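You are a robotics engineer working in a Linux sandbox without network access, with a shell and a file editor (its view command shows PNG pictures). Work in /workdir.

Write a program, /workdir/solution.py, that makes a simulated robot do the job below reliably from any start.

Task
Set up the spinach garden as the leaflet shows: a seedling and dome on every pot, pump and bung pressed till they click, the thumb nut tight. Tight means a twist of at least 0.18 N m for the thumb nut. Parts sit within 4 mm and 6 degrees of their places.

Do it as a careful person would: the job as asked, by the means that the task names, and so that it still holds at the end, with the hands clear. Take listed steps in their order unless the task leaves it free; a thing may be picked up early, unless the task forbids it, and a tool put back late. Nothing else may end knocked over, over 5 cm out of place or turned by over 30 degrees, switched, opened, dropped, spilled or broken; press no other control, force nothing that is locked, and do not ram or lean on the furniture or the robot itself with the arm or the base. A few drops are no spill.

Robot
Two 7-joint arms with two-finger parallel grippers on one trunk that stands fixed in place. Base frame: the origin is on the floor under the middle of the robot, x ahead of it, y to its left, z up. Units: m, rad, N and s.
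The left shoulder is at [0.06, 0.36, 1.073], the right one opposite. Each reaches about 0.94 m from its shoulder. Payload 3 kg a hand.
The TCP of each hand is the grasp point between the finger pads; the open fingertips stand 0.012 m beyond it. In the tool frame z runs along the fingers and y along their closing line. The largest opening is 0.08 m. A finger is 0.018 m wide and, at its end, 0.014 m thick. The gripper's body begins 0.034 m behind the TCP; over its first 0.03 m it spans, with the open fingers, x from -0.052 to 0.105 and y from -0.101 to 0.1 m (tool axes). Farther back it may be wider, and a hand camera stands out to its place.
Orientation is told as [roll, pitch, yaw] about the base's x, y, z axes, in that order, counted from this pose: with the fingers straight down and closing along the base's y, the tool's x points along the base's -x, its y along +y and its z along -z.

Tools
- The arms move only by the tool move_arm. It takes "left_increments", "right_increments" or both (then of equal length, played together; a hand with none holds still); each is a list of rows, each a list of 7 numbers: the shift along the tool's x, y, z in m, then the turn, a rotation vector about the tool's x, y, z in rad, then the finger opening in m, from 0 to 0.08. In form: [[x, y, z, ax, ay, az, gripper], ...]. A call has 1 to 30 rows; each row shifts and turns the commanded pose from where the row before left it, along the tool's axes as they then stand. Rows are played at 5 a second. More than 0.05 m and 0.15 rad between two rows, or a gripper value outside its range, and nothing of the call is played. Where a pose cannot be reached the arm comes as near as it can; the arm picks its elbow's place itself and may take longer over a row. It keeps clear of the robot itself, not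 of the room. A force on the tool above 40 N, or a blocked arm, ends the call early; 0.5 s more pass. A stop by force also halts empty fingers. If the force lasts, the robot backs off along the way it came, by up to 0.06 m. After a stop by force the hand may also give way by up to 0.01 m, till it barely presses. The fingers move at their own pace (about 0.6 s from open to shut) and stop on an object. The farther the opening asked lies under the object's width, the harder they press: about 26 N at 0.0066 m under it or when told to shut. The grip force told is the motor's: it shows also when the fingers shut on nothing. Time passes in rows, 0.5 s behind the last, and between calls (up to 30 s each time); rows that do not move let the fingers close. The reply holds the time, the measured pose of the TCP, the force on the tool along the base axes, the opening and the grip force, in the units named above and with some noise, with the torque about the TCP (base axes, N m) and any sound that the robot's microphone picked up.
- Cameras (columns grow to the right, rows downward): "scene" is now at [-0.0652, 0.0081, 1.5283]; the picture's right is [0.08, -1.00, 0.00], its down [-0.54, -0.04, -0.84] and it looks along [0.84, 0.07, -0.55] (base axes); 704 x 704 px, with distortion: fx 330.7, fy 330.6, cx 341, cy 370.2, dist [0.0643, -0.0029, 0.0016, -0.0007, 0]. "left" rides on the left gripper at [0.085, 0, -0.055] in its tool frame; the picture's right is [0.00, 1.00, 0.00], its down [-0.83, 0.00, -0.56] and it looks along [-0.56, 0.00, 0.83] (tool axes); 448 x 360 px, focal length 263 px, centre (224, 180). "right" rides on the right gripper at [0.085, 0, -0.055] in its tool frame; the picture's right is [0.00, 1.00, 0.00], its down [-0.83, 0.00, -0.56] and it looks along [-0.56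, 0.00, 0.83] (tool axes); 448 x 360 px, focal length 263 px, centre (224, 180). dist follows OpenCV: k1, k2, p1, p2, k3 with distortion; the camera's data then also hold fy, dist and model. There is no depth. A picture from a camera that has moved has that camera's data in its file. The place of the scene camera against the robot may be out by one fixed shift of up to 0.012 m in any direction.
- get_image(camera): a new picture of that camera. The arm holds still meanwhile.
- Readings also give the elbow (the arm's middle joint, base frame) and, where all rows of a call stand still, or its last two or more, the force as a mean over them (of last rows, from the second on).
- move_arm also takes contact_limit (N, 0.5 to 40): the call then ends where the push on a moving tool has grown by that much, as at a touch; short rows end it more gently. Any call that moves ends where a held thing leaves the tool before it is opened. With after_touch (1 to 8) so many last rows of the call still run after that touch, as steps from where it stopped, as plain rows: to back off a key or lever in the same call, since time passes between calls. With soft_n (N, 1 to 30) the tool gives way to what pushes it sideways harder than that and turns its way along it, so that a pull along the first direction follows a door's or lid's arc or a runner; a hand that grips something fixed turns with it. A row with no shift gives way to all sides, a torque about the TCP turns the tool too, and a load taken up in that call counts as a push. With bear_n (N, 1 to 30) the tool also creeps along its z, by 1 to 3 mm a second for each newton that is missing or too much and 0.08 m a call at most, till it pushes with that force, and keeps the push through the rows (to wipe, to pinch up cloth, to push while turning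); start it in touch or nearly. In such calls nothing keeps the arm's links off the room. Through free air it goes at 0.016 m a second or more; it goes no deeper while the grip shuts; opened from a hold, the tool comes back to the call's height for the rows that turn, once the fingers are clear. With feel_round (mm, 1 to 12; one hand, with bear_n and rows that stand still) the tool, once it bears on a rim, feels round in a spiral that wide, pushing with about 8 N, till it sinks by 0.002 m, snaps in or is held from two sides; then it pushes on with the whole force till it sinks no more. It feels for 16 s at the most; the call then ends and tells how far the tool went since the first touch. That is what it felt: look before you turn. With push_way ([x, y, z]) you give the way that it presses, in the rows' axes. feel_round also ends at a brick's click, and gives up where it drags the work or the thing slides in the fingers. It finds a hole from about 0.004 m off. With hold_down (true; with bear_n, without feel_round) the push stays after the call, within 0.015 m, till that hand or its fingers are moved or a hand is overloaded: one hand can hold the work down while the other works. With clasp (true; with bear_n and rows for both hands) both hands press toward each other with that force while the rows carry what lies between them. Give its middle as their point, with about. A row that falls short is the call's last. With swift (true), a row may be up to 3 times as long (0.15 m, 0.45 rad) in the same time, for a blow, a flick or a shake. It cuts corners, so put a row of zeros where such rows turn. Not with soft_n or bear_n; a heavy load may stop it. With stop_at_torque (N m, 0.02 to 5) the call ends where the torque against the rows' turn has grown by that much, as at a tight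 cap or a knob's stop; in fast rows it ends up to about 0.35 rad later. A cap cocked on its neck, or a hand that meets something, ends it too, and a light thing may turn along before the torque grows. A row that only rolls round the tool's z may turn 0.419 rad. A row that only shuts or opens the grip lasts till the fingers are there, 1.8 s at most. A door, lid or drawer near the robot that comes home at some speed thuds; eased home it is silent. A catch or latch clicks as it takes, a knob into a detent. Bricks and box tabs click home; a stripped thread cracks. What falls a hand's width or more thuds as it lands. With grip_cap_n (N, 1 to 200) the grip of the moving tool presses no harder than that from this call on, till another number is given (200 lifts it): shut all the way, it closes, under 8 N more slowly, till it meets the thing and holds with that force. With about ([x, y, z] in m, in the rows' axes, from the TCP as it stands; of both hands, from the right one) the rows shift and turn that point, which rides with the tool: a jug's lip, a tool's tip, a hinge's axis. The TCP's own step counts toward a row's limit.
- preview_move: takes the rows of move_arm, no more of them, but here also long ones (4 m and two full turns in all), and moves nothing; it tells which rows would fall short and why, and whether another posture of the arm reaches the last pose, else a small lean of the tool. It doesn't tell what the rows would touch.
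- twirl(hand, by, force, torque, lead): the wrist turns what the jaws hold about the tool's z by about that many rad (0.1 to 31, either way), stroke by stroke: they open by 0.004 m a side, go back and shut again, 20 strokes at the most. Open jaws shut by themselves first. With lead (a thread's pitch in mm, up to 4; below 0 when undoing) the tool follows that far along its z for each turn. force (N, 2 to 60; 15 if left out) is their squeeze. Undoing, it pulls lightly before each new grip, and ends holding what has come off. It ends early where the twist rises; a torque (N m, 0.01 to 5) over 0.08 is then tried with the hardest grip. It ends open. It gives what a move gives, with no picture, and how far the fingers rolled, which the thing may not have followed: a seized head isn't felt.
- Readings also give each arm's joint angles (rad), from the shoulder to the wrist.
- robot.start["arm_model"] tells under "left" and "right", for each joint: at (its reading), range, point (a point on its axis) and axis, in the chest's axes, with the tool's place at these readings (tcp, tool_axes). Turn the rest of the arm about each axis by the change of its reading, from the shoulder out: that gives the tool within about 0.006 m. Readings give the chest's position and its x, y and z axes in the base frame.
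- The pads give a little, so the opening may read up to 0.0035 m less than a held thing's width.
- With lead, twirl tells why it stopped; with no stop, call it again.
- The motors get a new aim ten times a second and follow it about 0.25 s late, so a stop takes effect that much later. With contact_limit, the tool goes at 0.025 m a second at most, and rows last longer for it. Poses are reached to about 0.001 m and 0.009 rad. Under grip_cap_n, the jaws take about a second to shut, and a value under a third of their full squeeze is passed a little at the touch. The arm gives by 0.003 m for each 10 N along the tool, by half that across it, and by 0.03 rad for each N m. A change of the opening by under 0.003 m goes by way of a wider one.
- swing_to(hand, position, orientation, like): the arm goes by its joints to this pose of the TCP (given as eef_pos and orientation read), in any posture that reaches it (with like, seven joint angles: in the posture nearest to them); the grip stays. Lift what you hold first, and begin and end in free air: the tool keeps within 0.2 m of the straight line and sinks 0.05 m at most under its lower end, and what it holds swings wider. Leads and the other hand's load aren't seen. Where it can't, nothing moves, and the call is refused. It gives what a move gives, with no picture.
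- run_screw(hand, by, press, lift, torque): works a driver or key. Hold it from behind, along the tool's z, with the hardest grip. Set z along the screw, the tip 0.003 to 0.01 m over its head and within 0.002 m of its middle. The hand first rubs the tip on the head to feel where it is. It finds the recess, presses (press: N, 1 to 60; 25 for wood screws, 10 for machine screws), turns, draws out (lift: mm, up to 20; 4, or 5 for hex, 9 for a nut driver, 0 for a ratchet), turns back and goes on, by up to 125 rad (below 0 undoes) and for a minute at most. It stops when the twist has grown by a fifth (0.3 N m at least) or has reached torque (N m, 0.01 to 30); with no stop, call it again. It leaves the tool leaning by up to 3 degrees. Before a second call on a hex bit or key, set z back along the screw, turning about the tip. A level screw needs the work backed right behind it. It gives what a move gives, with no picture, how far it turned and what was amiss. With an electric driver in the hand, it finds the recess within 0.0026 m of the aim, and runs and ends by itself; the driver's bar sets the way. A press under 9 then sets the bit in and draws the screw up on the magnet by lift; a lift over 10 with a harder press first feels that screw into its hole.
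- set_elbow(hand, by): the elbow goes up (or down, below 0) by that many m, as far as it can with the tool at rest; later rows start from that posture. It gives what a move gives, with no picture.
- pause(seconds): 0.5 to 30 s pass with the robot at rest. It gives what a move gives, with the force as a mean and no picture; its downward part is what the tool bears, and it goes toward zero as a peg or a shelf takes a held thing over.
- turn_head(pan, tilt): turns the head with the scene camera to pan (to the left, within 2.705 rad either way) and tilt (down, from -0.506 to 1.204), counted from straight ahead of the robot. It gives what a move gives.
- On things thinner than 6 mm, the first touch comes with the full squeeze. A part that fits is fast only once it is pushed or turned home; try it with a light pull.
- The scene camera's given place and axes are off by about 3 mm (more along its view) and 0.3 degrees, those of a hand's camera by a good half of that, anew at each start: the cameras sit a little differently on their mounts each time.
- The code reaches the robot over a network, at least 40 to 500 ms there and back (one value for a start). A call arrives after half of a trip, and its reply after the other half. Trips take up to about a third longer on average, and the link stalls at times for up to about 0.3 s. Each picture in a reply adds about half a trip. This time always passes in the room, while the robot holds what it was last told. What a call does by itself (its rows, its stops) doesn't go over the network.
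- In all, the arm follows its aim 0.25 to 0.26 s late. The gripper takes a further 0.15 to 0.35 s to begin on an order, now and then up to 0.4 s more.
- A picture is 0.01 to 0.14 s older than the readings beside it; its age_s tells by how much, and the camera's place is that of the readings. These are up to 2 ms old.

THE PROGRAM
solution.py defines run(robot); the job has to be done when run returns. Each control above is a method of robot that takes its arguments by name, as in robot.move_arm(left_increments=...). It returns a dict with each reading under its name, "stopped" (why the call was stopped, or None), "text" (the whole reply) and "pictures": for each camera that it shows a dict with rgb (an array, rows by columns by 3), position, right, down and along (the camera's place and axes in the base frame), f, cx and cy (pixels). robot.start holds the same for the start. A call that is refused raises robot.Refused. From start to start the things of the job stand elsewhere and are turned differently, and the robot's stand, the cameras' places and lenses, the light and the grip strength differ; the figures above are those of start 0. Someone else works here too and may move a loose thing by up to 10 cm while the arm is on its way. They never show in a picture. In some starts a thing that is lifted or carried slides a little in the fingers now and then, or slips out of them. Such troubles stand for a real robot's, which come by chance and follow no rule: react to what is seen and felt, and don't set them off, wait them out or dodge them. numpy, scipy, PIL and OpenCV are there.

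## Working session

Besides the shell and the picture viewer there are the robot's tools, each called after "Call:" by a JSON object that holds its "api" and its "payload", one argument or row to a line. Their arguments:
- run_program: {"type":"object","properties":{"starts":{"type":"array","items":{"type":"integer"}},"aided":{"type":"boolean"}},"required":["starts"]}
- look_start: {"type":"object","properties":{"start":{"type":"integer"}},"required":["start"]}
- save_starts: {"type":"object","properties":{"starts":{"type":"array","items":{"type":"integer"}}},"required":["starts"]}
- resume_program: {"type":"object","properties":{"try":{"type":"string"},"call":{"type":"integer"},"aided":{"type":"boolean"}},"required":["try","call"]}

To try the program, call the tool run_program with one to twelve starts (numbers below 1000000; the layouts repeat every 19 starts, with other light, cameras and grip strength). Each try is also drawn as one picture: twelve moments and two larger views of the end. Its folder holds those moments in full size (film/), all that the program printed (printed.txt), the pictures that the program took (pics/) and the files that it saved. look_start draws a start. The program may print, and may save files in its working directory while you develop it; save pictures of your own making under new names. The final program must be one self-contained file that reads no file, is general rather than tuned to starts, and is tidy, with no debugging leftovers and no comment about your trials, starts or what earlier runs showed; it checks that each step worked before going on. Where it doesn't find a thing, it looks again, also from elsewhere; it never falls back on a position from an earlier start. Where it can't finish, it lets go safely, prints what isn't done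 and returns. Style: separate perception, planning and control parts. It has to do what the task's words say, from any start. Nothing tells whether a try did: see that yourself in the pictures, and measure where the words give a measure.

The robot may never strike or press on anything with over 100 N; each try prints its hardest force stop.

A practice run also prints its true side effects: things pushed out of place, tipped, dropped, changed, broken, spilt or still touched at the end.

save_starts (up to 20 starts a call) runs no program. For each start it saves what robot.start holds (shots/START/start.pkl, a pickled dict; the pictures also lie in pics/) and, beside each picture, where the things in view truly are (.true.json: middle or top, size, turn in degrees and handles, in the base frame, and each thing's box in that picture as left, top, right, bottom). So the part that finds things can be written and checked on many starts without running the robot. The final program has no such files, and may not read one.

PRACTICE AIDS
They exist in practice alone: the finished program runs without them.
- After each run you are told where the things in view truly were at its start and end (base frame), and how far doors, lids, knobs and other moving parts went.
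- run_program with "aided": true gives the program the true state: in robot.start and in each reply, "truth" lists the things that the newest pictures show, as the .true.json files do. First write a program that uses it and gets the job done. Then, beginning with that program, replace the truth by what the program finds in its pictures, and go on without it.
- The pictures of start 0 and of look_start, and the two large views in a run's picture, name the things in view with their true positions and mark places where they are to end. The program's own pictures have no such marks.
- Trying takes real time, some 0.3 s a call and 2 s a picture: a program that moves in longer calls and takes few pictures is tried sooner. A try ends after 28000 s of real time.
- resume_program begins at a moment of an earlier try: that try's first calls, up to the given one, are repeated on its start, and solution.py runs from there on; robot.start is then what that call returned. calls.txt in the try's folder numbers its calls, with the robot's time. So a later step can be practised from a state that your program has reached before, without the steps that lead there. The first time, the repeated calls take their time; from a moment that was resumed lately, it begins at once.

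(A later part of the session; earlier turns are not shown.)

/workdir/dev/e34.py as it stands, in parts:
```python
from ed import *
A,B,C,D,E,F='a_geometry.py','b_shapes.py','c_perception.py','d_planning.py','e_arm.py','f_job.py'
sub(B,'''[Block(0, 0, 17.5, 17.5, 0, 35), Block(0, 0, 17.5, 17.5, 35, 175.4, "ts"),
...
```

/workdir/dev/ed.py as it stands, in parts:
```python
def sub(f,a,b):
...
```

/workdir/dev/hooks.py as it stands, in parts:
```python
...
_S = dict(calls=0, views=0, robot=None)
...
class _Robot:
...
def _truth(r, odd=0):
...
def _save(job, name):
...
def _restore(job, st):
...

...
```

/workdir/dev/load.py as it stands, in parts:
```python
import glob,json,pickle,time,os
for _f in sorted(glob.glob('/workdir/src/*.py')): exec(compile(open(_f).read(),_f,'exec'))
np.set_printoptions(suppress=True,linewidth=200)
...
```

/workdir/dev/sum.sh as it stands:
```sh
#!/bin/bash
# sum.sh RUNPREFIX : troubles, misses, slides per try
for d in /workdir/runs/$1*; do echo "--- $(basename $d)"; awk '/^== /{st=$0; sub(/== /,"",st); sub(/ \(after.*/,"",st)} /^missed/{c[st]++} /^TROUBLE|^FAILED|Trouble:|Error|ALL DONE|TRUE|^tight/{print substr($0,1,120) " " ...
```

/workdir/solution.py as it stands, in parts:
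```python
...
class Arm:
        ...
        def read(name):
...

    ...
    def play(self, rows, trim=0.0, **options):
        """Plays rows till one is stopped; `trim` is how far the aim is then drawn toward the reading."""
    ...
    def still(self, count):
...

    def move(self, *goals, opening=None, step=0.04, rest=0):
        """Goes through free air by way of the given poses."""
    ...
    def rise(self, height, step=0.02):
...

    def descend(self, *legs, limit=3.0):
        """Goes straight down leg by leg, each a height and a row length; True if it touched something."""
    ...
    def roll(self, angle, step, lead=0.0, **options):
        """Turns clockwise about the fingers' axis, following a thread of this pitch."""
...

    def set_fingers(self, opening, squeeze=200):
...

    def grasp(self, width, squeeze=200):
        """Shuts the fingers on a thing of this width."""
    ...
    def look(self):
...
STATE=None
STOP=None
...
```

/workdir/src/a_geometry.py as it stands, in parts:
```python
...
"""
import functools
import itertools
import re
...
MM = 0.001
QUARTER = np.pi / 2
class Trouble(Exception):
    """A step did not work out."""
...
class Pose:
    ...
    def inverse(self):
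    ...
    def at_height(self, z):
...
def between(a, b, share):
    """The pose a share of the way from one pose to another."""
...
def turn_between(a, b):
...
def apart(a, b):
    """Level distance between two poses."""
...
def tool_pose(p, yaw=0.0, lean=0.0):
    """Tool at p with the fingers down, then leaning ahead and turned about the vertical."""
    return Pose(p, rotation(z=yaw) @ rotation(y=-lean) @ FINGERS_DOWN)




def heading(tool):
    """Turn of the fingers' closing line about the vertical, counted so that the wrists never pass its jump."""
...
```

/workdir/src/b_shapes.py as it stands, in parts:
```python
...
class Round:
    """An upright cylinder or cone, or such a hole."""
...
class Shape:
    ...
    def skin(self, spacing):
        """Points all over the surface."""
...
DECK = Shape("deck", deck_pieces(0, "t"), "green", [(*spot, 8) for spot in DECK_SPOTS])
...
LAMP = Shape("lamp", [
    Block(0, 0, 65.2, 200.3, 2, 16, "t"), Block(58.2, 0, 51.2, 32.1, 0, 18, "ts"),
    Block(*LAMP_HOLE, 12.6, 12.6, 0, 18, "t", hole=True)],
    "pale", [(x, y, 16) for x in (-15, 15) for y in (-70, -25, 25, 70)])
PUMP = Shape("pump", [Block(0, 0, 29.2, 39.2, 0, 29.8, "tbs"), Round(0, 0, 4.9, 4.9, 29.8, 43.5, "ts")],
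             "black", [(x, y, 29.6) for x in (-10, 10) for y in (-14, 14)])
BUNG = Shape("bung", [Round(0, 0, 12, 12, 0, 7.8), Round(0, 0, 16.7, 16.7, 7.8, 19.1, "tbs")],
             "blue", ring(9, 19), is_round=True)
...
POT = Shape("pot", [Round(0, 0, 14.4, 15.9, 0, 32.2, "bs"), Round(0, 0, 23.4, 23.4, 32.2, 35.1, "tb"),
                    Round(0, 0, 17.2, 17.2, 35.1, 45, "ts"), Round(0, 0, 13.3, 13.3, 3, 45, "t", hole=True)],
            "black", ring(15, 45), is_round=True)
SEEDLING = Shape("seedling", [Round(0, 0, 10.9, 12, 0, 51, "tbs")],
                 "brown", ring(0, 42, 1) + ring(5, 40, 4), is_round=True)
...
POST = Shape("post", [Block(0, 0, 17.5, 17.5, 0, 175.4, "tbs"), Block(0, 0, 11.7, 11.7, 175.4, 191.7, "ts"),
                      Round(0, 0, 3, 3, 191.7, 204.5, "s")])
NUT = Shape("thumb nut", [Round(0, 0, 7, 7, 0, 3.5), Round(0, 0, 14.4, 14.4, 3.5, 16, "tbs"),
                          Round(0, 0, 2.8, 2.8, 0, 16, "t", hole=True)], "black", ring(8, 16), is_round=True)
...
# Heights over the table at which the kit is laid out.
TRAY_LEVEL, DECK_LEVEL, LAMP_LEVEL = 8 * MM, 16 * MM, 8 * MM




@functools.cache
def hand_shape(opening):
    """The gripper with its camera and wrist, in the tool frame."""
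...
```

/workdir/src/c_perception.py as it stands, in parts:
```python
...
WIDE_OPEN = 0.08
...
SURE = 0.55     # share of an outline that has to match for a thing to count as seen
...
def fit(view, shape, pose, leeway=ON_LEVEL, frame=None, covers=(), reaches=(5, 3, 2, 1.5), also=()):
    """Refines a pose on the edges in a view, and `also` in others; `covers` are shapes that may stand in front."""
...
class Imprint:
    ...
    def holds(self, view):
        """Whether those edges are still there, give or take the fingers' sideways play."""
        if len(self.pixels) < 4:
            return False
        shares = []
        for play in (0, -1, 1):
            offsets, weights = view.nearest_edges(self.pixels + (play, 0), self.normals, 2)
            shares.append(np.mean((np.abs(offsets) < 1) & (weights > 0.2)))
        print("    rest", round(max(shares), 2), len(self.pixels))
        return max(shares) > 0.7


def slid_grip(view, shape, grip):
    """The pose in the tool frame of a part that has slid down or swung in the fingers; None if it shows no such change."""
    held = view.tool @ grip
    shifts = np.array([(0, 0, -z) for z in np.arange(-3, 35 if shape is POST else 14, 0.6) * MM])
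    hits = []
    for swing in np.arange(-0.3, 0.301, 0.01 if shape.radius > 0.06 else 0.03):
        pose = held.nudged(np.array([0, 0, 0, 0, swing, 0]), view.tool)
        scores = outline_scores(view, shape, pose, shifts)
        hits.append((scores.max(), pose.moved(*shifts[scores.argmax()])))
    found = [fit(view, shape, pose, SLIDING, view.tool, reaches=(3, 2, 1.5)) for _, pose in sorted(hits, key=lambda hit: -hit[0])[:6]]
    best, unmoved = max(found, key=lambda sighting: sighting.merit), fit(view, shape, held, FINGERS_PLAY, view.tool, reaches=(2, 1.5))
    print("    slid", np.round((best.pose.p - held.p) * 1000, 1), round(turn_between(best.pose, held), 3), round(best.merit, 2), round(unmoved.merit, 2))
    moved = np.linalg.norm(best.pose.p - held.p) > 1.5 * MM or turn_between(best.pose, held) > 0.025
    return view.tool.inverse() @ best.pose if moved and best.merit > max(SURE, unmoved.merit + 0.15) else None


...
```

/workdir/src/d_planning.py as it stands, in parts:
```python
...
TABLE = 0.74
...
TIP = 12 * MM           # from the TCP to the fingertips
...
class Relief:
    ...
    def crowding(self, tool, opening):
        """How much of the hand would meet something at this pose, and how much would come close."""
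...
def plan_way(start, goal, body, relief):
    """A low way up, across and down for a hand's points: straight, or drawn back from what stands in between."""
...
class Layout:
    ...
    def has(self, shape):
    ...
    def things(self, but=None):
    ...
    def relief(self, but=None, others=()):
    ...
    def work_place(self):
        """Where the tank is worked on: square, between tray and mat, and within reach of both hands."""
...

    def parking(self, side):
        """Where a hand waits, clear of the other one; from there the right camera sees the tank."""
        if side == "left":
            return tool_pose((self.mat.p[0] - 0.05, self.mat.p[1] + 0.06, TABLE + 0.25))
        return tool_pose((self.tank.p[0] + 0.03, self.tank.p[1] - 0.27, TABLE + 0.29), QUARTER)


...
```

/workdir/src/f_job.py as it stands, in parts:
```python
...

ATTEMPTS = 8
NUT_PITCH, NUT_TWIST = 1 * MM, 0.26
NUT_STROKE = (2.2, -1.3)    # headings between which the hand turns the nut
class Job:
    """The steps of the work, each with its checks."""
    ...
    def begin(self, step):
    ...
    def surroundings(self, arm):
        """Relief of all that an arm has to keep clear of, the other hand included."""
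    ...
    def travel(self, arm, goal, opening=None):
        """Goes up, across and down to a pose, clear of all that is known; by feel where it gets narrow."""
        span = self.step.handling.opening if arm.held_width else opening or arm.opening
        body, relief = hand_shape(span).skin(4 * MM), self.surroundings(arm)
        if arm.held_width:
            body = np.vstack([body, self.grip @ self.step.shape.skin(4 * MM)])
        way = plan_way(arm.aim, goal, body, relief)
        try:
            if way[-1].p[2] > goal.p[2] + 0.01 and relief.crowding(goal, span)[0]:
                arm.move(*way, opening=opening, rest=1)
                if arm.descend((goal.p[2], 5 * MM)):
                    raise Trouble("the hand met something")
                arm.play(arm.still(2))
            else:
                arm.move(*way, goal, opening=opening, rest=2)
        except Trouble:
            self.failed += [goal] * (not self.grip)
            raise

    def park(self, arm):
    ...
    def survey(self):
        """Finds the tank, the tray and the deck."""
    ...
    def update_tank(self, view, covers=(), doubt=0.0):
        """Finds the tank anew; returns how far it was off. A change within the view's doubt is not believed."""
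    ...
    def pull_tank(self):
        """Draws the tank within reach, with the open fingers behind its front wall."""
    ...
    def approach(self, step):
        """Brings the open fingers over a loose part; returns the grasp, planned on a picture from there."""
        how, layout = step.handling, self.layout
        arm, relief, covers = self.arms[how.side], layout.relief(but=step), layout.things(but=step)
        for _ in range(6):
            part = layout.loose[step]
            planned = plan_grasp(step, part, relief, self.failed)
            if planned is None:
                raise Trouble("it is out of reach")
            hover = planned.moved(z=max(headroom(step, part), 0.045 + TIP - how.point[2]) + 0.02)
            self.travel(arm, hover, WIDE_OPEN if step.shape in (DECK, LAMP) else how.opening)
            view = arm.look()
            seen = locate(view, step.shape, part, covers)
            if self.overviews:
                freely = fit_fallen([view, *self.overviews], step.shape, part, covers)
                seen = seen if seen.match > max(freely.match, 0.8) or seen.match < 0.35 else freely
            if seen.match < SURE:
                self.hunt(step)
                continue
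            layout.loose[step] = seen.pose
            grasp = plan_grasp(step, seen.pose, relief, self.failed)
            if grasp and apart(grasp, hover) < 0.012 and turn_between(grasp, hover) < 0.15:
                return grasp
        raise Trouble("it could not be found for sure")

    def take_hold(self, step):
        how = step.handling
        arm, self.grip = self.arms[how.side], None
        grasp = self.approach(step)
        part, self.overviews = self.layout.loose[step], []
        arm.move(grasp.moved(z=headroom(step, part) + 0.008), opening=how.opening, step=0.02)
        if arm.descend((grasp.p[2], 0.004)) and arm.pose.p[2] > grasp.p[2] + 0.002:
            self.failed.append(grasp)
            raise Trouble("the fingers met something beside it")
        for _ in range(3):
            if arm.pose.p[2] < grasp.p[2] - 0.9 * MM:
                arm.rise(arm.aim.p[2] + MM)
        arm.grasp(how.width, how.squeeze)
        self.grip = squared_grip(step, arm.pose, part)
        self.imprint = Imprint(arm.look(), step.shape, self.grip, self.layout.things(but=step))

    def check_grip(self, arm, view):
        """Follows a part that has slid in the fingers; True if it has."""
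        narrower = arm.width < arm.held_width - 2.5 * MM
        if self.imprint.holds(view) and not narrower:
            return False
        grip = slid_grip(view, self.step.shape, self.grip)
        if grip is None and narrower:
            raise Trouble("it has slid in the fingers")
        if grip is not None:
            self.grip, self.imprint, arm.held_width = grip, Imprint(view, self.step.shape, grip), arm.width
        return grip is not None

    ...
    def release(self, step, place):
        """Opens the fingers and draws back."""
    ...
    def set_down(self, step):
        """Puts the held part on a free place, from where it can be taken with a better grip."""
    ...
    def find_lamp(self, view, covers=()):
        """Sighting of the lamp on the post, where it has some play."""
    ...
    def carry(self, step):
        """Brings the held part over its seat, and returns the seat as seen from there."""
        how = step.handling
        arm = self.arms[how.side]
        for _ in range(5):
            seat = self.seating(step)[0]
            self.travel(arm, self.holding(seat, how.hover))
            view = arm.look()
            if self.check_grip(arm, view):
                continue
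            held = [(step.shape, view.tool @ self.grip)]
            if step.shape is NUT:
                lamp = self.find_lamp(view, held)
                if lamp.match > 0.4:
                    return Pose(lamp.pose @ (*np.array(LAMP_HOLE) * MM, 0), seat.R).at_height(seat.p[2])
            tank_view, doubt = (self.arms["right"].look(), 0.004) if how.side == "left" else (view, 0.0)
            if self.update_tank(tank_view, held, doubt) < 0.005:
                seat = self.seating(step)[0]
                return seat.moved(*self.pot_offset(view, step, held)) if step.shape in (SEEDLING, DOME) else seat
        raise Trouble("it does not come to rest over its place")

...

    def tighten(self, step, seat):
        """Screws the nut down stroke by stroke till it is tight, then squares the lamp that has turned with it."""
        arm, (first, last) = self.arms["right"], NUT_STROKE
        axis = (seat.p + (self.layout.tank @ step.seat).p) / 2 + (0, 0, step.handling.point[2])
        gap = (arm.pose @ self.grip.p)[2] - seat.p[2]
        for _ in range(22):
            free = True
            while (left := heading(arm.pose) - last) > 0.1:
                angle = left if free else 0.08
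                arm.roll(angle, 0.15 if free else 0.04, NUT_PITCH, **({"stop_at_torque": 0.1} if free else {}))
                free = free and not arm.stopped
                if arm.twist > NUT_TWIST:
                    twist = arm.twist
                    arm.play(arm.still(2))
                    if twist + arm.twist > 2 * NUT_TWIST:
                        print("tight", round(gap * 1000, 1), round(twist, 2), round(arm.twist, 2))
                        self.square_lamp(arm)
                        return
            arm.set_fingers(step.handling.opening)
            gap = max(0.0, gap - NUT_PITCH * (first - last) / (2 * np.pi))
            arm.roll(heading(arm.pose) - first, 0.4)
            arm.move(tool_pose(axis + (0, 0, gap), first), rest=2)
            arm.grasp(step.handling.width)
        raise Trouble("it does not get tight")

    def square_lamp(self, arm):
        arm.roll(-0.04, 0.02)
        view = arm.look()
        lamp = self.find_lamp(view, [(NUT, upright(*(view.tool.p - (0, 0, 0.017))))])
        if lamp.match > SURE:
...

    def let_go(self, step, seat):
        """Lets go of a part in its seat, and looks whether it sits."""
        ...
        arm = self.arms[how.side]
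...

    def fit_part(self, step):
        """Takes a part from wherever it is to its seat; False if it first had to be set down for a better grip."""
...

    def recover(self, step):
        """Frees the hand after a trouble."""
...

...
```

```bash
cd /workdir/dev && grep -h "^tight\|^gap thumb\|^seen lamp\|^seen post\|^seen thumb" ../runs/02[3-6]*/printed.txt; cat > e35.py <<'EOF'
from ed import *
sub('b_shapes.py','''[Round(0, 0, 10.9, 12, 0, 51, "tbs")]''','''[Round(0, 0, 8.7, 10.9, 0.7, 5, "b"), Round(0, 0, 10.9, 12, 5, 51, "ts")]''')
sub('b_shapes.py','''LAMP_LEVEL = 8 * MM, 16 * MM, 8 * MM



''','''LAMP_LEVEL = 8 * MM, 16 * MM, 8 * MM

''')
sub('a_geometry.py','''FINGERS_DOWN)




def heading''','''FINGERS_DOWN)


def heading''')
sub('c_perception.py','''        print("    rest", round(max(shares), 2), len(self.pixels))
        return max(shares) > 0.7''','''        print("    rest", round(max(shares), 2), len(self.pixels))  # DEV
        return max(shares) > 0.66''')
sub('c_perception.py','def slid_grip(view, shape, grip):','def slid_grip(view, shape, grip, least):')
sub('c_perception.py','round(unmoved.merit, 2))\n','round(unmoved.merit, 2))  # DEV\n')
sub('c_perception.py','''> 1.5 * MM or turn_between(best.pose, held) > 0.025
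    return view.tool.inverse() @ best.pose if moved and best.merit > max(SURE, unmoved.merit + 0.15) else None''','''> 2 * MM or turn_between(best.pose, held) > 0.05
    return view.tool.inverse() @ best.pose if moved and best.merit > max(least, unmoved.merit + 0.15) else None''')
sub('f_job.py','slid_grip(view, self.step.shape, self.grip)','slid_grip(view, self.step.shape, self.grip, 0.3 if narrower else SURE)')
between('f_job.py','''        try:
            if way[-1].p[2]''','''    def park''','''        if way[-1].p[2] > goal.p[2] + 0.01 and relief.crowding(goal, span)[0]:
            arm.move(*way, opening=opening, rest=1)
            if arm.descend((goal.p[2], 5 * MM)):
                raise Trouble("the hand met something")
            arm.play(arm.still(2))
        else:
            arm.move(*way, goal, opening=opening, rest=2)

''')
sub('f_job.py','''            self.travel(arm, hover, WIDE_OPEN if step.shape in (DECK, LAMP) else how.opening)
''','''            try:
                self.travel(arm, hover, WIDE_OPEN if step.shape in (DECK, LAMP) else how.opening)
            except Trouble:
                self.failed.append(planned)
                raise
''')
sub('f_job.py','''        arm, self.grip = self.arms[how.side], None
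''','''        arm = self.arms[how.side]
''')
import re
f='/workdir/src/f_job.py'; s=open(f).read()
s=re.sub(r'^( *print\(.*\))$',r'\1  # DEV',s,flags=re.M); open(f,'w').write(s)

between('f_job.py','''    def tighten''','''    def square_lamp''','''    def turn_stroke(self, arm):
        """Turns the held nut as far as the wrist goes, slowly once the twist rises; True if it gets tight."""
        free = True
        while (left := heading(arm.pose) - NUT_STROKE[1]) > 0.1:
            if free:
                arm.roll(left, 0.15, NUT_PITCH, stop_at_torque=0.1)
                free = not arm.stopped
            else:
                arm.roll(0.08, 0.04, NUT_PITCH)
            if (twist := arm.twist) > NUT_TWIST:
                arm.play(arm.still(2))
                if twist + arm.twist > 2 * NUT_TWIST:
                    return True
        return False

    def tighten(self, step, seat):
        """Screws the nut down stroke by stroke till it is tight; if it binds on the way, it is turned back a little."""
        arm, first = self.arms["right"], NUT_STROKE[0]
        axis = (seat.p + (self.layout.tank @ step.seat).p) / 2 + (0, 0, step.handling.point[2])
        gap, binds = (arm.pose @ self.grip.p)[2] - seat.p[2], 0
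        for _ in range(24):
            start = heading(arm.pose)
            tight = self.turn_stroke(arm)
            gap = max(0.0, gap - NUT_PITCH * (start - heading(arm.pose)) / (2 * np.pi))
            if tight:
                print("tight", round(gap * 1000, 1), round(arm.twist, 2))  # DEV
                if gap < 3 * MM or binds == 2:
                    self.square_lamp(arm)
                    return
                binds += 1
                arm.roll(heading(arm.pose) - first, 0.15, NUT_PITCH)
                continue
            arm.set_fingers(step.handling.opening)
            arm.roll(heading(arm.pose) - first, 0.4)
            arm.move(tool_pose(axis + (0, 0, gap), first), rest=2)
            arm.grasp(step.handling.width)
        raise Trouble("it does not get tight")

''')
sub('f_job.py','''    def square_lamp(self, arm):
''','''    def square_lamp(self, arm):
        """Turns post and lamp back within their play, after they have turned along with the nut."""
''')
between('f_job.py','''    def let_go''','''    def fit_part''','''    def sits(self, view, step, seat):
        """Whether a view shows a part on its seat."""
        covers = self.layout.things(but=step)
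        seen = self.find_lamp(view, covers) if step.shape is LAMP else fit(view, step.shape, seat, covers=covers)
        print("seen", step.name, np.round((seen.pose.p - seat.p) * 1000, 1), round(np.degrees(seen.pose.tilt), 1), round(seen.match, 2), round(seen.in_view, 2))  # DEV
        return seen.match > 0.5 and apart(seen.pose, seat) < 5 * MM

    def let_go(self, step, seat):
        """Lets go of a part in its seat, and looks whether it sits."""
        how, layout = step.handling, self.layout
        arm = self.arms[how.side]
        self.release(step, seat)
        if step.shape is PUMP:
            self.park(arm)
        if not self.sits(arm.look(), step, seat):
            raise Trouble("it does not sit in its place")
        if step.shape in (PUMP, BUNG) and not arm.clicked:
            raise Trouble("it came loose again")
        del layout.loose[step]
        layout.fitted.append(step)
        if how.side == "left" or step.shape in (POST, NUT):
            self.park(arm)

''')
between('f_job.py','''    def recover''',None,'''    # --- The whole job ---

    def free_hand(self, step):
        """Sets down what the hand holds, or else opens it and draws it back."""
        arm = self.arms[step.handling.side]
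        self.last_held = arm.pose
        if arm.held_width:
            arm.rise(arm.aim.p[2] + 0.02)
            self.set_down(step)
            return
        try:
            arm.move(arm.aim.at_height(max(arm.aim.p[2] + 0.03, TABLE + 0.16)), opening=step.handling.opening)
        except Trouble:
            self.park(arm)

    def complete(self, step):
        """Fits a part, starting anew when something goes wrong; returns whether all went smoothly."""
        self.begin(step)
        self.arms[step.handling.side].clicked, last = False, None
        for attempt in range(ATTEMPTS):
            try:
                if last:
                    self.free_hand(step)
                last = None
                if not self.layout.has(DECK) and not self.arms[step.handling.side].held_width and self.layout.tank_is_astray():
                    self.park(self.arms["right"])
                    self.pull_tank()
                if self.fit_part(step):
                    return attempt == 0
            except Trouble as trouble:
                print("TROUBLE", step.name, trouble)  # DEV
                last = trouble
        raise last or Trouble("no grip of it suits its place")

    def review(self):
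        """Looks over the uppermost fitted parts; those that no view shows in their places are to be fitted anew."""
        arm, layout = self.arms["right"], self.layout
        self.begin(None)
        doubtful = layout.uppermost()
        for tool in layout.review_poses():
            if doubtful:
                self.travel(arm, tool, WIDE_OPEN)
                view = arm.look()
                self.update_tank(view, doubt=2 * MM)
                doubtful = [step for step in doubtful if not self.sits(view, step, layout.tank @ step.seat)]
        for step in doubtful:
            print("TROUBLE review", step.name)  # DEV
            layout.fitted.remove(step)
            layout.loose[step] = layout.tank @ step.seat
        self.park(arm)

    def undone(self):
        return [step for step in self.steps if not self.layout or step not in self.layout.fitted]

    def work(self):
        self.survey()
        self.pull_tank()
        for _ in range(len(self.steps) + SPARE_STEPS):
            if not self.undone():
                return
            step = self.undone()[0]
            smooth = self.complete(step)
            if self.layout.has(POT) and (not smooth or not self.undone() or self.undone()[0].shape is POST):
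                self.review()
        raise Trouble("parts do not stay in their places")

    def give_up(self):
        """Leaves no part in the air and no hand on the work."""
        for arm in self.arms.values():
            with contextlib.suppress(Trouble, self.robot.Refused):
                if arm.held_width:
                    self.set_down(self.step)
            with contextlib.suppress(Trouble, self.robot.Refused):
                if arm.held_width:
                    arm.descend((TABLE + TIP, 4 * MM), limit=2)
                arm.set_fingers(min(arm.width + 0.015, WIDE_OPEN))
                arm.rise(max(arm.aim.p[2], TABLE + 0.2) + 0.04)


def run(robot):
    job = Job(robot)
    try:
        job.work()
    except (Trouble, robot.Refused) as trouble:
        job.give_up()
        print(f"Stopped{' at the ' + job.step.name if job.step else ''}: {trouble}.")
        print("Not done:", ", ".join(step.name for step in job.undone()) or "the last check")
    else:
        print("The garden is set up.")
''')
sub('f_job.py','ATTEMPTS = 8\n','ATTEMPTS = 8                # for each part\nSPARE_STEPS = 6             # parts that may have to be fitted a second time\n')
sub('a_geometry.py','import functools\n','import contextlib\nimport functools\n')
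sub('d_planning.py','''    def parking(self, side):''','''    def tank_is_astray(self):
        place = self.work_place()
        return apart(self.tank, place) > 0.04 or abs(self.tank.yaw - place.yaw) > 0.35

    def uppermost(self):
        """The fitted parts on the deck that have nothing on them yet, and the lamp."""
        tops = {tuple(step.seat.p[:2]): step for step in self.fitted if step.shape not in (PUMP, DECK)}
        return list(tops.values())

    def review_poses(self):
        """Poses of the right hand from which its camera sees the whole garden."""
        high = 0.08 * self.has(POST)
        return [tool_pose(self.tank @ (x, y, z + high), yaw, lean) for x, y, z, yaw, lean in (
            (-0.05, 0, 0.22, 0.0, 0.3), (0.02, -0.12, 0.26, QUARTER, 0.0), (-0.05, 0.08, 0.2, 0.0, 0.2))]

    def parking(self, side):''')
EOF
python3 e35.py; cd ..; cat > build.py <<'EOF'
"""build.py [dev [runner=run0] [state=runs/..json] [stop=name] [drop=name:share]]"""
import glob,sys,json,re
src=''.join(open(f).read().rstrip('\n')+'\n\n\n' for f in sorted(glob.glob('/workdir/src/*.py'))).rstrip('\n')+'\n'
if 'dev' in sys.argv:
    a=dict(x.split('=') for x in sys.argv[2:])
    st=json.load(open(a['state'])) if 'state' in a else None
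    src+=open('/workdir/dev/hooks.py').read()+f"STATE={st!r}\nSTOP={a.get('stop')!r}\nDROP={a.get('drop')!r}\n"+open(f"/workdir/dev/{a.get('runner','run0')}.py").read()
    if st: print('resume at call',st['calls'])
else:
    src=re.sub(r'^.*# DEV\n','',src,flags=re.M)
compile(src,'solution.py','exec'); open('/workdir/solution.py','w').write(src); print(len(src.split('\n')),'lines')
EOF
cat > dev/run0.py <<'EOF'
class _Stop(Exception): pass
_complete, _review, _travel, _work = Job.complete, Job.review, Job.travel, Job.work
def _c(job, step):
    _save(job, step.name if step.name not in _S else step.name + 'again'); _S[step.name] = 1
    if step.name == STOP: raise _Stop()
    return _complete(job, step)
def _r(job):
    print(f"== review (after call {_S['calls']})"); _review(job)
_drops = dict((d.split(':')[0], float(d.split(':')[1])) for d in DROP.split(',')) if DROP else {}
def _t(job, arm, goal, opening=None):
    if arm.held_width and job.step.name in _drops:
        share = _drops.pop(job.step.name); body = np.vstack([hand_shape(job.step.handling.opening).skin(4*MM), job.grip @ job.step.shape.skin(4*MM)])
        way = plan_way(arm.aim, goal, body, job.surroundings(arm))
        arm.move(way[0], between(way[0], way[-1], share)); arm.set_fingers(job.step.handling.opening); arm.play(arm.still(3)); _S['slip'] = 1
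        raise Trouble('DROPPED on purpose')
    _travel(job, arm, goal, opening)
Job.complete, Job.review, Job.travel = _c, _r, _t
def _w(job):
    if STATE:
        _restore(job, STATE); job.survey = lambda: None
        def once(): del job.pull_tank
        job.pull_tank = once
    try: _work(job)
    except _Stop: print('STOPPED as asked'); return
    except Exception:
        print('FAILED', _tb.format_exc()[-400:])
        for a in job.arms.values(): a.look()
        _truth(job.robot._r.get_image(camera='scene'), 1)
        raise
    print('ALL DONE')
Job.work = _w
_run = run
def run(robot):
    try: _run(_Robot(robot))
    except Exception: print('CRASH', _tb.format_exc()[-600:])
    print('='*2100)
EOF
python3 build.py dev; cd dev; timeout 500 python3 t8.py 2>&1 | tail -5
```

```text
seen post [0.5 0.4 0. ] 0.0 0.91
seen lamp [-0.7  0.2 -6. ] 4.9 0.89
gap thumb nut 3.5 [ 1.1 -0.6]
seen thumb nut [-1.1 -1.4  0. ] 0.0 0.63
seen post [-0.8  0.3 -0. ] 0.0 0.89
seen lamp [-0.8  0.4 -6.1] 5.1 0.86
gap thumb nut 5.6 [ 0.3 -0.3]
seen thumb nut [-1.1 -1.1  0. ] 0.0 0.68
seen post [ 0.  -0.1  0. ] 0.0 0.9
seen lamp [-5.2 -0.9  0.2] 0.4 0.28
gap thumb nut 10.5 [1.1 0.6]
gap thumb nut 4.8 [0.6 0.1]
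seen thumb nut [-0.6 -0.2  0. ] 0.0 0.62
seen post [1.1 0.2 0. ] 0.0 0.94
seen lamp [ 0.2  0.9 -5.9] 5.0 0.8
gap thumb nut 5.9
tight 0.0 0.34 0.25
seen thumb nut [-0.8 -0.6 -0. ] 0.0 0.57
1709 lines
14 [(0.81, 0.72), (0.86, 1.0), (1.0, 0.99)] []
15 [(0.73, 0.89), (0.91, 0.97), (1.0, 1.0)] []
16 [(0.93, 0.88), (0.84, 0.98), (0.99, 0.63)] []
17 [(0.85, 0.94), (0.85, 0.99), (0.98, 1.0)] []
18 [(0.92, 1.0), (0.87, 1.0), (1.0, 1.0)] []
```

Call:
{"api": "run_program", "payload": {
  "starts": [100,101,102,103]
}}

```text
start 100: the program ran to its end; ended at 1724 s after 787 calls; force stops 0; side effects: none; picture: runs/027_start100/film.png
truly, at the start (base frame, m): garden tank middle [0.856, 0.009, 0.778], turned -93.0 degrees; planting deck middle [0.678, 0.343, 0.77], turned -90.0 degrees; net pot middle [0.618, -0.174, 0.77], turned -93.0 degrees; spinach seedling middle [0.685, -0.178, 0.781], turned -93.0 degrees; seedling dome middle [0.753, -0.182, 0.773], turned -93.0 degrees; net pot middle [0.614, -0.242, 0.77], turned -93.0 degrees; spinach seedling middle [0.681, -0.246, 0.781], turned -93.0 degrees; seedling dome middle [0.749, -0.25, 0.773], turned -93.0 degrees; net pot middle [0.61, -0.31, 0.77], turned -93.0 degrees; spinach seedling middle [0.677, -0.314, 0.781], turned -93.0 degrees; seedling dome middle [0.745, -0.318, 0.773], turned -93.0 degrees; net pot middle [0.606, -0.378, 0.77], turned -93.0 degrees; spinach seedling middle [0.673, -0.382, 0.781], turned -93.0 degrees; seedling dome middle [0.741, -0.386, 0.773], turned -93.0 degrees; level stick middle [0.821, -0.186, 0.781], turned -93.0 degrees; lamp post middle [0.882, -0.292, 0.85], turned -93.0 degrees
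truly, at the end (base frame, m): garden tank middle [0.655, 0.009, 0.778], turned -92.0 degrees; planting deck middle [0.64, 0.01, 0.82], turned -92.0 degrees; net pot middle [0.635, -0.216, 0.77], turned -91.0 degrees; spinach seedling middle [0.685, -0.178, 0.781], turned -93.0 degrees; seedling dome middle [0.753, -0.182, 0.773], turned -93.0 degrees; net pot middle [0.657, -0.075, 0.804], turned -88.0 degrees; spinach seedling middle [0.681, -0.246, 0.781], turned -93.0 degrees; seedling dome middle [0.749, -0.25, 0.773], turned -93.0 degrees; net pot middle [0.661, 0.037, 0.804], turned -92.0 degrees; spinach seedling middle [0.677, -0.314, 0.781], turned -93.0 degrees; seedling dome middle [0.745, -0.318, 0.773], turned -93.0 degrees; net pot middle [0.66, -0.019, 0.804], turned -90.0 degrees; spinach seedling middle [0.605, -0.377, 0.781], turned -101.0 degrees; seedling dome middle [0.741, -0.386, 0.773], turned -93.0 degrees; level stick middle [0.605, 0.085, 0.797], turned -92.0 degrees; lamp post middle [0.882, -0.292, 0.85], turned -93.0 degrees
_cap_n': 200} p[605.6, -377.3, 863.1] o[0.002, 0.0, 1.512] F[0.01, 0.32, -0.28] M[0.01, 0.02, 0.01] w53.4/0.0 ey-0.39 
  #786 t1724.1 r 6  p[605.0, -378.6, 979.6] o[0.002, 0.0, 1.512] F[1.0, 0.0, -0.7] M[0.02, 0.04, 0.01] w53.4/0.1 ey-0.37 
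Stopped at the seedling 1: it does not go in.
Not done: seedling 1, seedling 2, seedling 3, seedling 4, dome 1, dome 2, dome 3, dome 4, post, lamp, thumb nut
====================================================================================================================================================================================================================================================================================================================================================================================================================================================================================================================================================================================================================================================================================================================================================================================================================================================================================================================================================================================================================================================================================================================================================================================================================================================================================================================================================================================================================================================================================================================================================================================================================================================================================================================================================================================================================================================================================================================================================================================================================================================================================================================================================================================

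start 101: the program ran to its end; ended at 655 s after 368 calls; force stops 0; side effects: none; picture: runs/027_start101/film.png
truly, at the start (base frame, m): garden tank middle [0.85, 0.014, 0.778], turned -86.0 degrees; planting deck middle [0.685, 0.344, 0.77], turned -99.0 degrees; net pot middle [0.62, -0.173, 0.77], turned -90.0 degrees; spinach seedling middle [0.687, -0.173, 0.781], turned -90.0 degrees; seedling dome middle [0.755, -0.173, 0.773], turned -90.0 degrees; net pot middle [0.62, -0.241, 0.77], turned -90.0 degrees; spinach seedling middle [0.687, -0.241, 0.781], turned -90.0 degrees; seedling dome middle [0.755, -0.241, 0.773], turned -90.0 degrees; net pot middle [0.62, -0.309, 0.77], turned -90.0 degrees; spinach seedling middle [0.687, -0.309, 0.781], turned -90.0 degrees; seedling dome middle [0.755, -0.309, 0.773], turned -90.0 degrees; net pot middle [0.62, -0.377, 0.77], turned -90.0 degrees; spinach seedling middle [0.687, -0.377, 0.781], turned -90.0 degrees; seedling dome middle [0.755, -0.377, 0.773], turned -90.0 degrees; level stick middle [0.823, -0.173, 0.781], turned -90.0 degrees; lamp post middle [0.89, -0.275, 0.85], turned -90.0 degrees
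truly, at the end (base frame, m): garden tank middle [0.667, 0.011, 0.778], turned -92.0 degrees; planting deck middle [0.653, 0.011, 0.82], turned -92.0 degrees; net pot middle [0.67, -0.072, 0.804], turned -91.0 degrees; spinach seedling middle [0.67, -0.071, 0.819], turned -91.0 degrees; seedling dome middle [0.67, -0.073, 0.842], turned -92.0 degrees; net pot middle [0.672, -0.017, 0.804], turned -92.0 degrees; spinach seedling middle [0.672, -0.016, 0.819], turned -92.0 degrees; seedling dome middle [0.672, -0.018, 0.842], turned -92.0 degrees; net pot middle [0.674, 0.04, 0.804], turned -92.0 degrees; spinach seedling middle [0.674, 0.041, 0.819], turned -92.0 degrees; seedling dome middle [0.674, 0.039, 0.842], turned -92.0 degrees; net pot middle [0.675, 0.095, 0.804], turned -92.0 degrees; spinach seedling middle [0.675, 0.096, 0.819], turned -92.0 degrees; seedling dome middle [0.675, 0.095, 0.842], turned -92.0 degrees; level stick middle [0.618, 0.087, 0.797], turned -92.0 degrees; lamp post middle [0.738, 0.008, 0.868], turned -92.0 degrees
   fit thumb nut: [736.5   8.2 959.4] y-1.9 t0.0 d[-2.6  0.4  0. ] m0.90 v1.00
seen thumb nut [-2.6  0.4  0. ] 0.0 0.9 1.0
    fit lamp: [669.8  12.7 939.6] y-4.0 t1.6 d[ 0.3  2.6 -0.1] m0.97 v0.87
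seen lamp [-1.3  2.7 -1.8] 1.6 0.97 0.87
  #368 t654.7 r 16  p[682.5, -259.6, 1030.0] o[-0.003, 0.002, 1.574] F[0.2, -0.19, 0.03] M[0.01, 0.02, -0.02] w79.9/0.0 ey-0.34 
ALL DONE
The garden is set up.
====================================================================================================================================================================================================================================================================================================================================================================================================================================================================================================================================================================================================================================================================================================================================================================================================================================================================================================================================================================================================================================================================================================================================================================================================================================================================================================================================================================================================================================================================================================================================================================================================================================================================================================================================================================================================================================================================================================================================================================================================================================================================================================================================================================================

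start 102: the program ran to its end; ended at 682 s after 368 calls; force stops 0; side effects: none; picture: runs/027_start102/film.png
truly, at the start (base frame, m): garden tank middle [0.819, 0.011, 0.778], turned -109.0 degrees; planting deck middle [0.682, 0.333, 0.77], turned -88.0 degrees; net pot middle [0.615, -0.204, 0.77], turned -89.0 degrees; spinach seedling middle [0.682, -0.203, 0.781], turned -89.0 degrees; seedling dome middle [0.75, -0.202, 0.773], turned -89.0 degrees; net pot middle [0.616, -0.272, 0.77], turned -89.0 degrees; spinach seedling middle [0.683, -0.271, 0.781], turned -89.0 degrees; seedling dome middle [0.751, -0.27, 0.773], turned -89.0 degrees; net pot middle [0.617, -0.34, 0.77], turned -89.0 degrees; spinach seedling middle [0.684, -0.339, 0.781], turned -89.0 degrees; seedling dome middle [0.752, -0.338, 0.773], turned -89.0 degrees; net pot middle [0.618, -0.408, 0.77], turned -89.0 degrees; spinach seedling middle [0.685, -0.407, 0.781], turned -89.0 degrees; seedling dome middle [0.753, -0.406, 0.773], turned -89.0 degrees; level stick middle [0.818, -0.201, 0.781], turned -89.0 degrees; lamp post middle [0.887, -0.302, 0.85], turned -89.0 degrees
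truly, at the end (base frame, m): garden tank middle [0.662, 0.0, 0.778], turned -89.0 degrees; planting deck middle [0.648, 0.001, 0.82], turned -89.0 degrees; net pot middle [0.669, -0.083, 0.804], turned -89.0 degrees; spinach seedling middle [0.669, -0.082, 0.819], turned -89.0 degrees; seedling dome middle [0.668, -0.084, 0.842], turned -89.0 degrees; net pot middle [0.669, -0.027, 0.804], turned -89.0 degrees; spinach seedling middle [0.67, -0.026, 0.819], turned -89.0 degrees; seedling dome middle [0.669, -0.026, 0.842], turned -89.0 degrees; net pot middle [0.668, 0.029, 0.804], turned -90.0 degrees; spinach seedling middle [0.669, 0.03, 0.819], turned -89.0 degrees; seedling dome middle [0.669, 0.03, 0.842], turned -89.0 degrees; net pot middle [0.668, 0.085, 0.804], turned -89.0 degrees; spinach seedling middle [0.669, 0.085, 0.819], turned -89.0 degrees; seedling dome middle [0.668, 0.085, 0.842], turned -89.0 degrees; level stick middle [0.61, 0.074, 0.797], turned -88.0 degrees; lamp post middle [0.733, 0.001, 0.868], turned -89.0 degrees

    fit thumb nut: [730.4   1.1 959.4] y1.1 t0.0 d[-3.8 -0.5  0. ] m0.81 v1.00
seen thumb nut [-3.8 -0.5  0. ] 0.0 0.81 1.0
    fit lamp: [665.4   2.3 939.2] y-0.9 t1.8 d[ 0.6  2.  -0.5] m0.93 v0.87
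seen lamp [-0.9  1.9 -2.2] 1.8 0.93 0.87
  #368 t682.0 r 16  p[677.4, -270.4, 1030.9] o[0.002, 0.003, 1.567] F[0.25, -0.18, -0.54] M[0.0, 0.01, 0.0] w79.8/0.1 ey-0.34 
ALL DONE
The garden is set up.
====================================================================================================================================================================================================================================================================================================================================================================================================================================================================================================================================================================================================================================================================================================================================================================================================================================================================================================================================================================================================================================================================================================================================================================================================================================================================================================================================================================================================================================================================================================================================================================================================================================================================================================================================================================================================================================================================================================================================================================================================================================================================================================================================================================================

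start 103: the program ran to its end; ended at 703 s after 398 calls; force stops 0; side effects: none; picture: runs/027_start103/film.png
truly, at the start (base frame, m): garden tank middle [0.848, 0.022, 0.778], turned -91.0 degrees; planting deck middle [0.684, 0.314, 0.77], turned -88.0 degrees; net pot middle [0.61, -0.159, 0.77], turned -91.0 degrees; spinach seedling middle [0.677, -0.16, 0.781], turned -91.0 degrees; seedling dome middle [0.745, -0.161, 0.773], turned -91.0 degrees; net pot middle [0.609, -0.227, 0.77], turned -91.0 degrees; spinach seedling middle [0.676, -0.228, 0.781], turned -91.0 degrees; seedling dome middle [0.744, -0.229, 0.773], turned -91.0 degrees; net pot middle [0.608, -0.295, 0.77], turned -91.0 degrees; spinach seedling middle [0.675, -0.296, 0.781], turned -91.0 degrees; seedling dome middle [0.743, -0.297, 0.773], turned -91.0 degrees; net pot middle [0.607, -0.363, 0.77], turned -91.0 degrees; spinach seedling middle [0.674, -0.364, 0.781], turned -91.0 degrees; seedling dome middle [0.742, -0.365, 0.773], turned -91.0 degrees; level stick middle [0.813, -0.162, 0.781], turned -91.0 degrees; lamp post middle [0.878, -0.265, 0.85], turned -91.0 degrees
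truly, at the end (base frame, m): garden tank middle [0.654, 0.028, 0.778], turned -90.0 degrees; planting deck middle [0.64, 0.028, 0.82], turned -90.0 degrees; net pot middle [0.661, -0.056, 0.804], turned -89.0 degrees; spinach seedling middle [0.661, -0.055, 0.819], turned -89.0 degrees; seedling dome middle [0.661, -0.056, 0.842], turned -89.0 degrees; net pot middle [0.66, 0.0, 0.804], turned -102.0 degrees; spinach seedling middle [0.66, 0.001, 0.819], turned -90.0 degrees; seedling dome middle [0.66, 0.0, 0.842], turned -90.0 degrees; net pot middle [0.66, 0.056, 0.804], turned -90.0 degrees; spinach seedling middle [0.661, 0.057, 0.819], turned -89.0 degrees; seedling dome middle [0.66, 0.056, 0.842], turned -90.0 degrees; net pot middle [0.659, 0.111, 0.804], turned -90.0 degrees; spinach seedling middle [0.659, 0.111, 0.819], turned -90.0 degrees; seedling dome middle [0.659, 0.111, 0.842], turned -89.0 degrees; level stick middle [0.602, 0.102, 0.797], turned -91.0 degrees; lamp post middle [0.725, 0.029, 0.868], turned -90.0 degrees
.3  0. ] m0.95 v0.39
    search r7 0.4s tank with its deck: [639.   27.9 740. ] y0.5 t0.0 d[-0.6  1.3  0. ] m0.95 v0.39
    fit level stick: [601.  102.3 763.5] y0.4 t0.0 d[0. 1. 0.] m0.85 v0.57
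seen level stick [0. 1. 0.] 0.0 0.85 0.57
  #398 t703.3 r 16  p[672.2, -244.3, 1028.3] o[0.001, 0.002, 1.576] F[0.0, -0.43, -0.04] M[-0.04, -0.04, -0.01] w80.0/0.0 ey-0.33 
ALL DONE
The garden is set up.
====================================================================================================================================================================================================================================================================================================================================================================================================================================================================================================================================================================================================================================================================================================================================================================================================================================================================================================================================================================================================================================================================================================================================================================================================================================================================================================================================================================================================================================================================================================================================================================================================================================================================================================================================================================================================================================================================================================================================================================================================================================================================================================================================================================================
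```

```bash
cd /workdir; dev/sum.sh 027 | cut -c1-170 | head -90
```

```text
--- 027_start100
TROUBLE deck it slipped out of the fingers #31
bung 0.22     slid [ 0.1 -0.1  0.1] 0.014 0.78 0.67 #80
TROUBLE pot 4 it does not go in #201
TROUBLE review pot 3 #227
TROUBLE seedling 1 it does not go in #326
TROUBLE seedling 1 it does not go in #410
TROUBLE seedling 1 it slipped out of the fingers #423
TROUBLE seedling 1 it does not go in #507
TROUBLE seedling 1 it does not go in #591
TROUBLE seedling 1 it slipped out of the fingers #604
seedling 1 0.16     slid [-0.  -0.8 -0.7] 0.004 0.86 0.38 #682
seedling 1 0.21     slid [-0.1 -1.5 -0.7] 0.026 0.86 0.43 #687
seedling 1 0.16     slid [-0.  -1.3 -0.7] 0.019 0.86 0.39 #692
TROUBLE seedling 1 it does not go in #692
seedling 1 0.33     slid [-0.1 -0.5 -1.3] 0.008 0.86 0.37 #771
seedling 1 0.33     slid [-0.  -0.6 -1.4] 0.01 0.87 0.43 #776
TROUBLE seedling 1 it does not go in #776
FAILED e 1524, in complete #776
<run_path>.Trouble: it does not go in #776
misses: pot 4 x14; seedling 1 x84; deck x1;  hunts: pot 3again x2; pot 4 x1; seedling 1 x3; deck x1;  calls #786
--- 027_start101
tight 0.0 0.26 #358
ALL DONE #368
misses: lamp x1;  hunts:  calls #368
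--- 027_start102
tight 0.0 0.24 #358
ALL DONE #368
misses: thumb nut x2;  hunts:  calls #368
--- 027_start103
bung 0.45     slid [ 1.4  0.1 -0.5] 0.061 0.69 0.53 #67
tight 0.0 0.25 #384
ALL DONE #398
misses: lamp x4; post x3;  hunts:  calls #398
```

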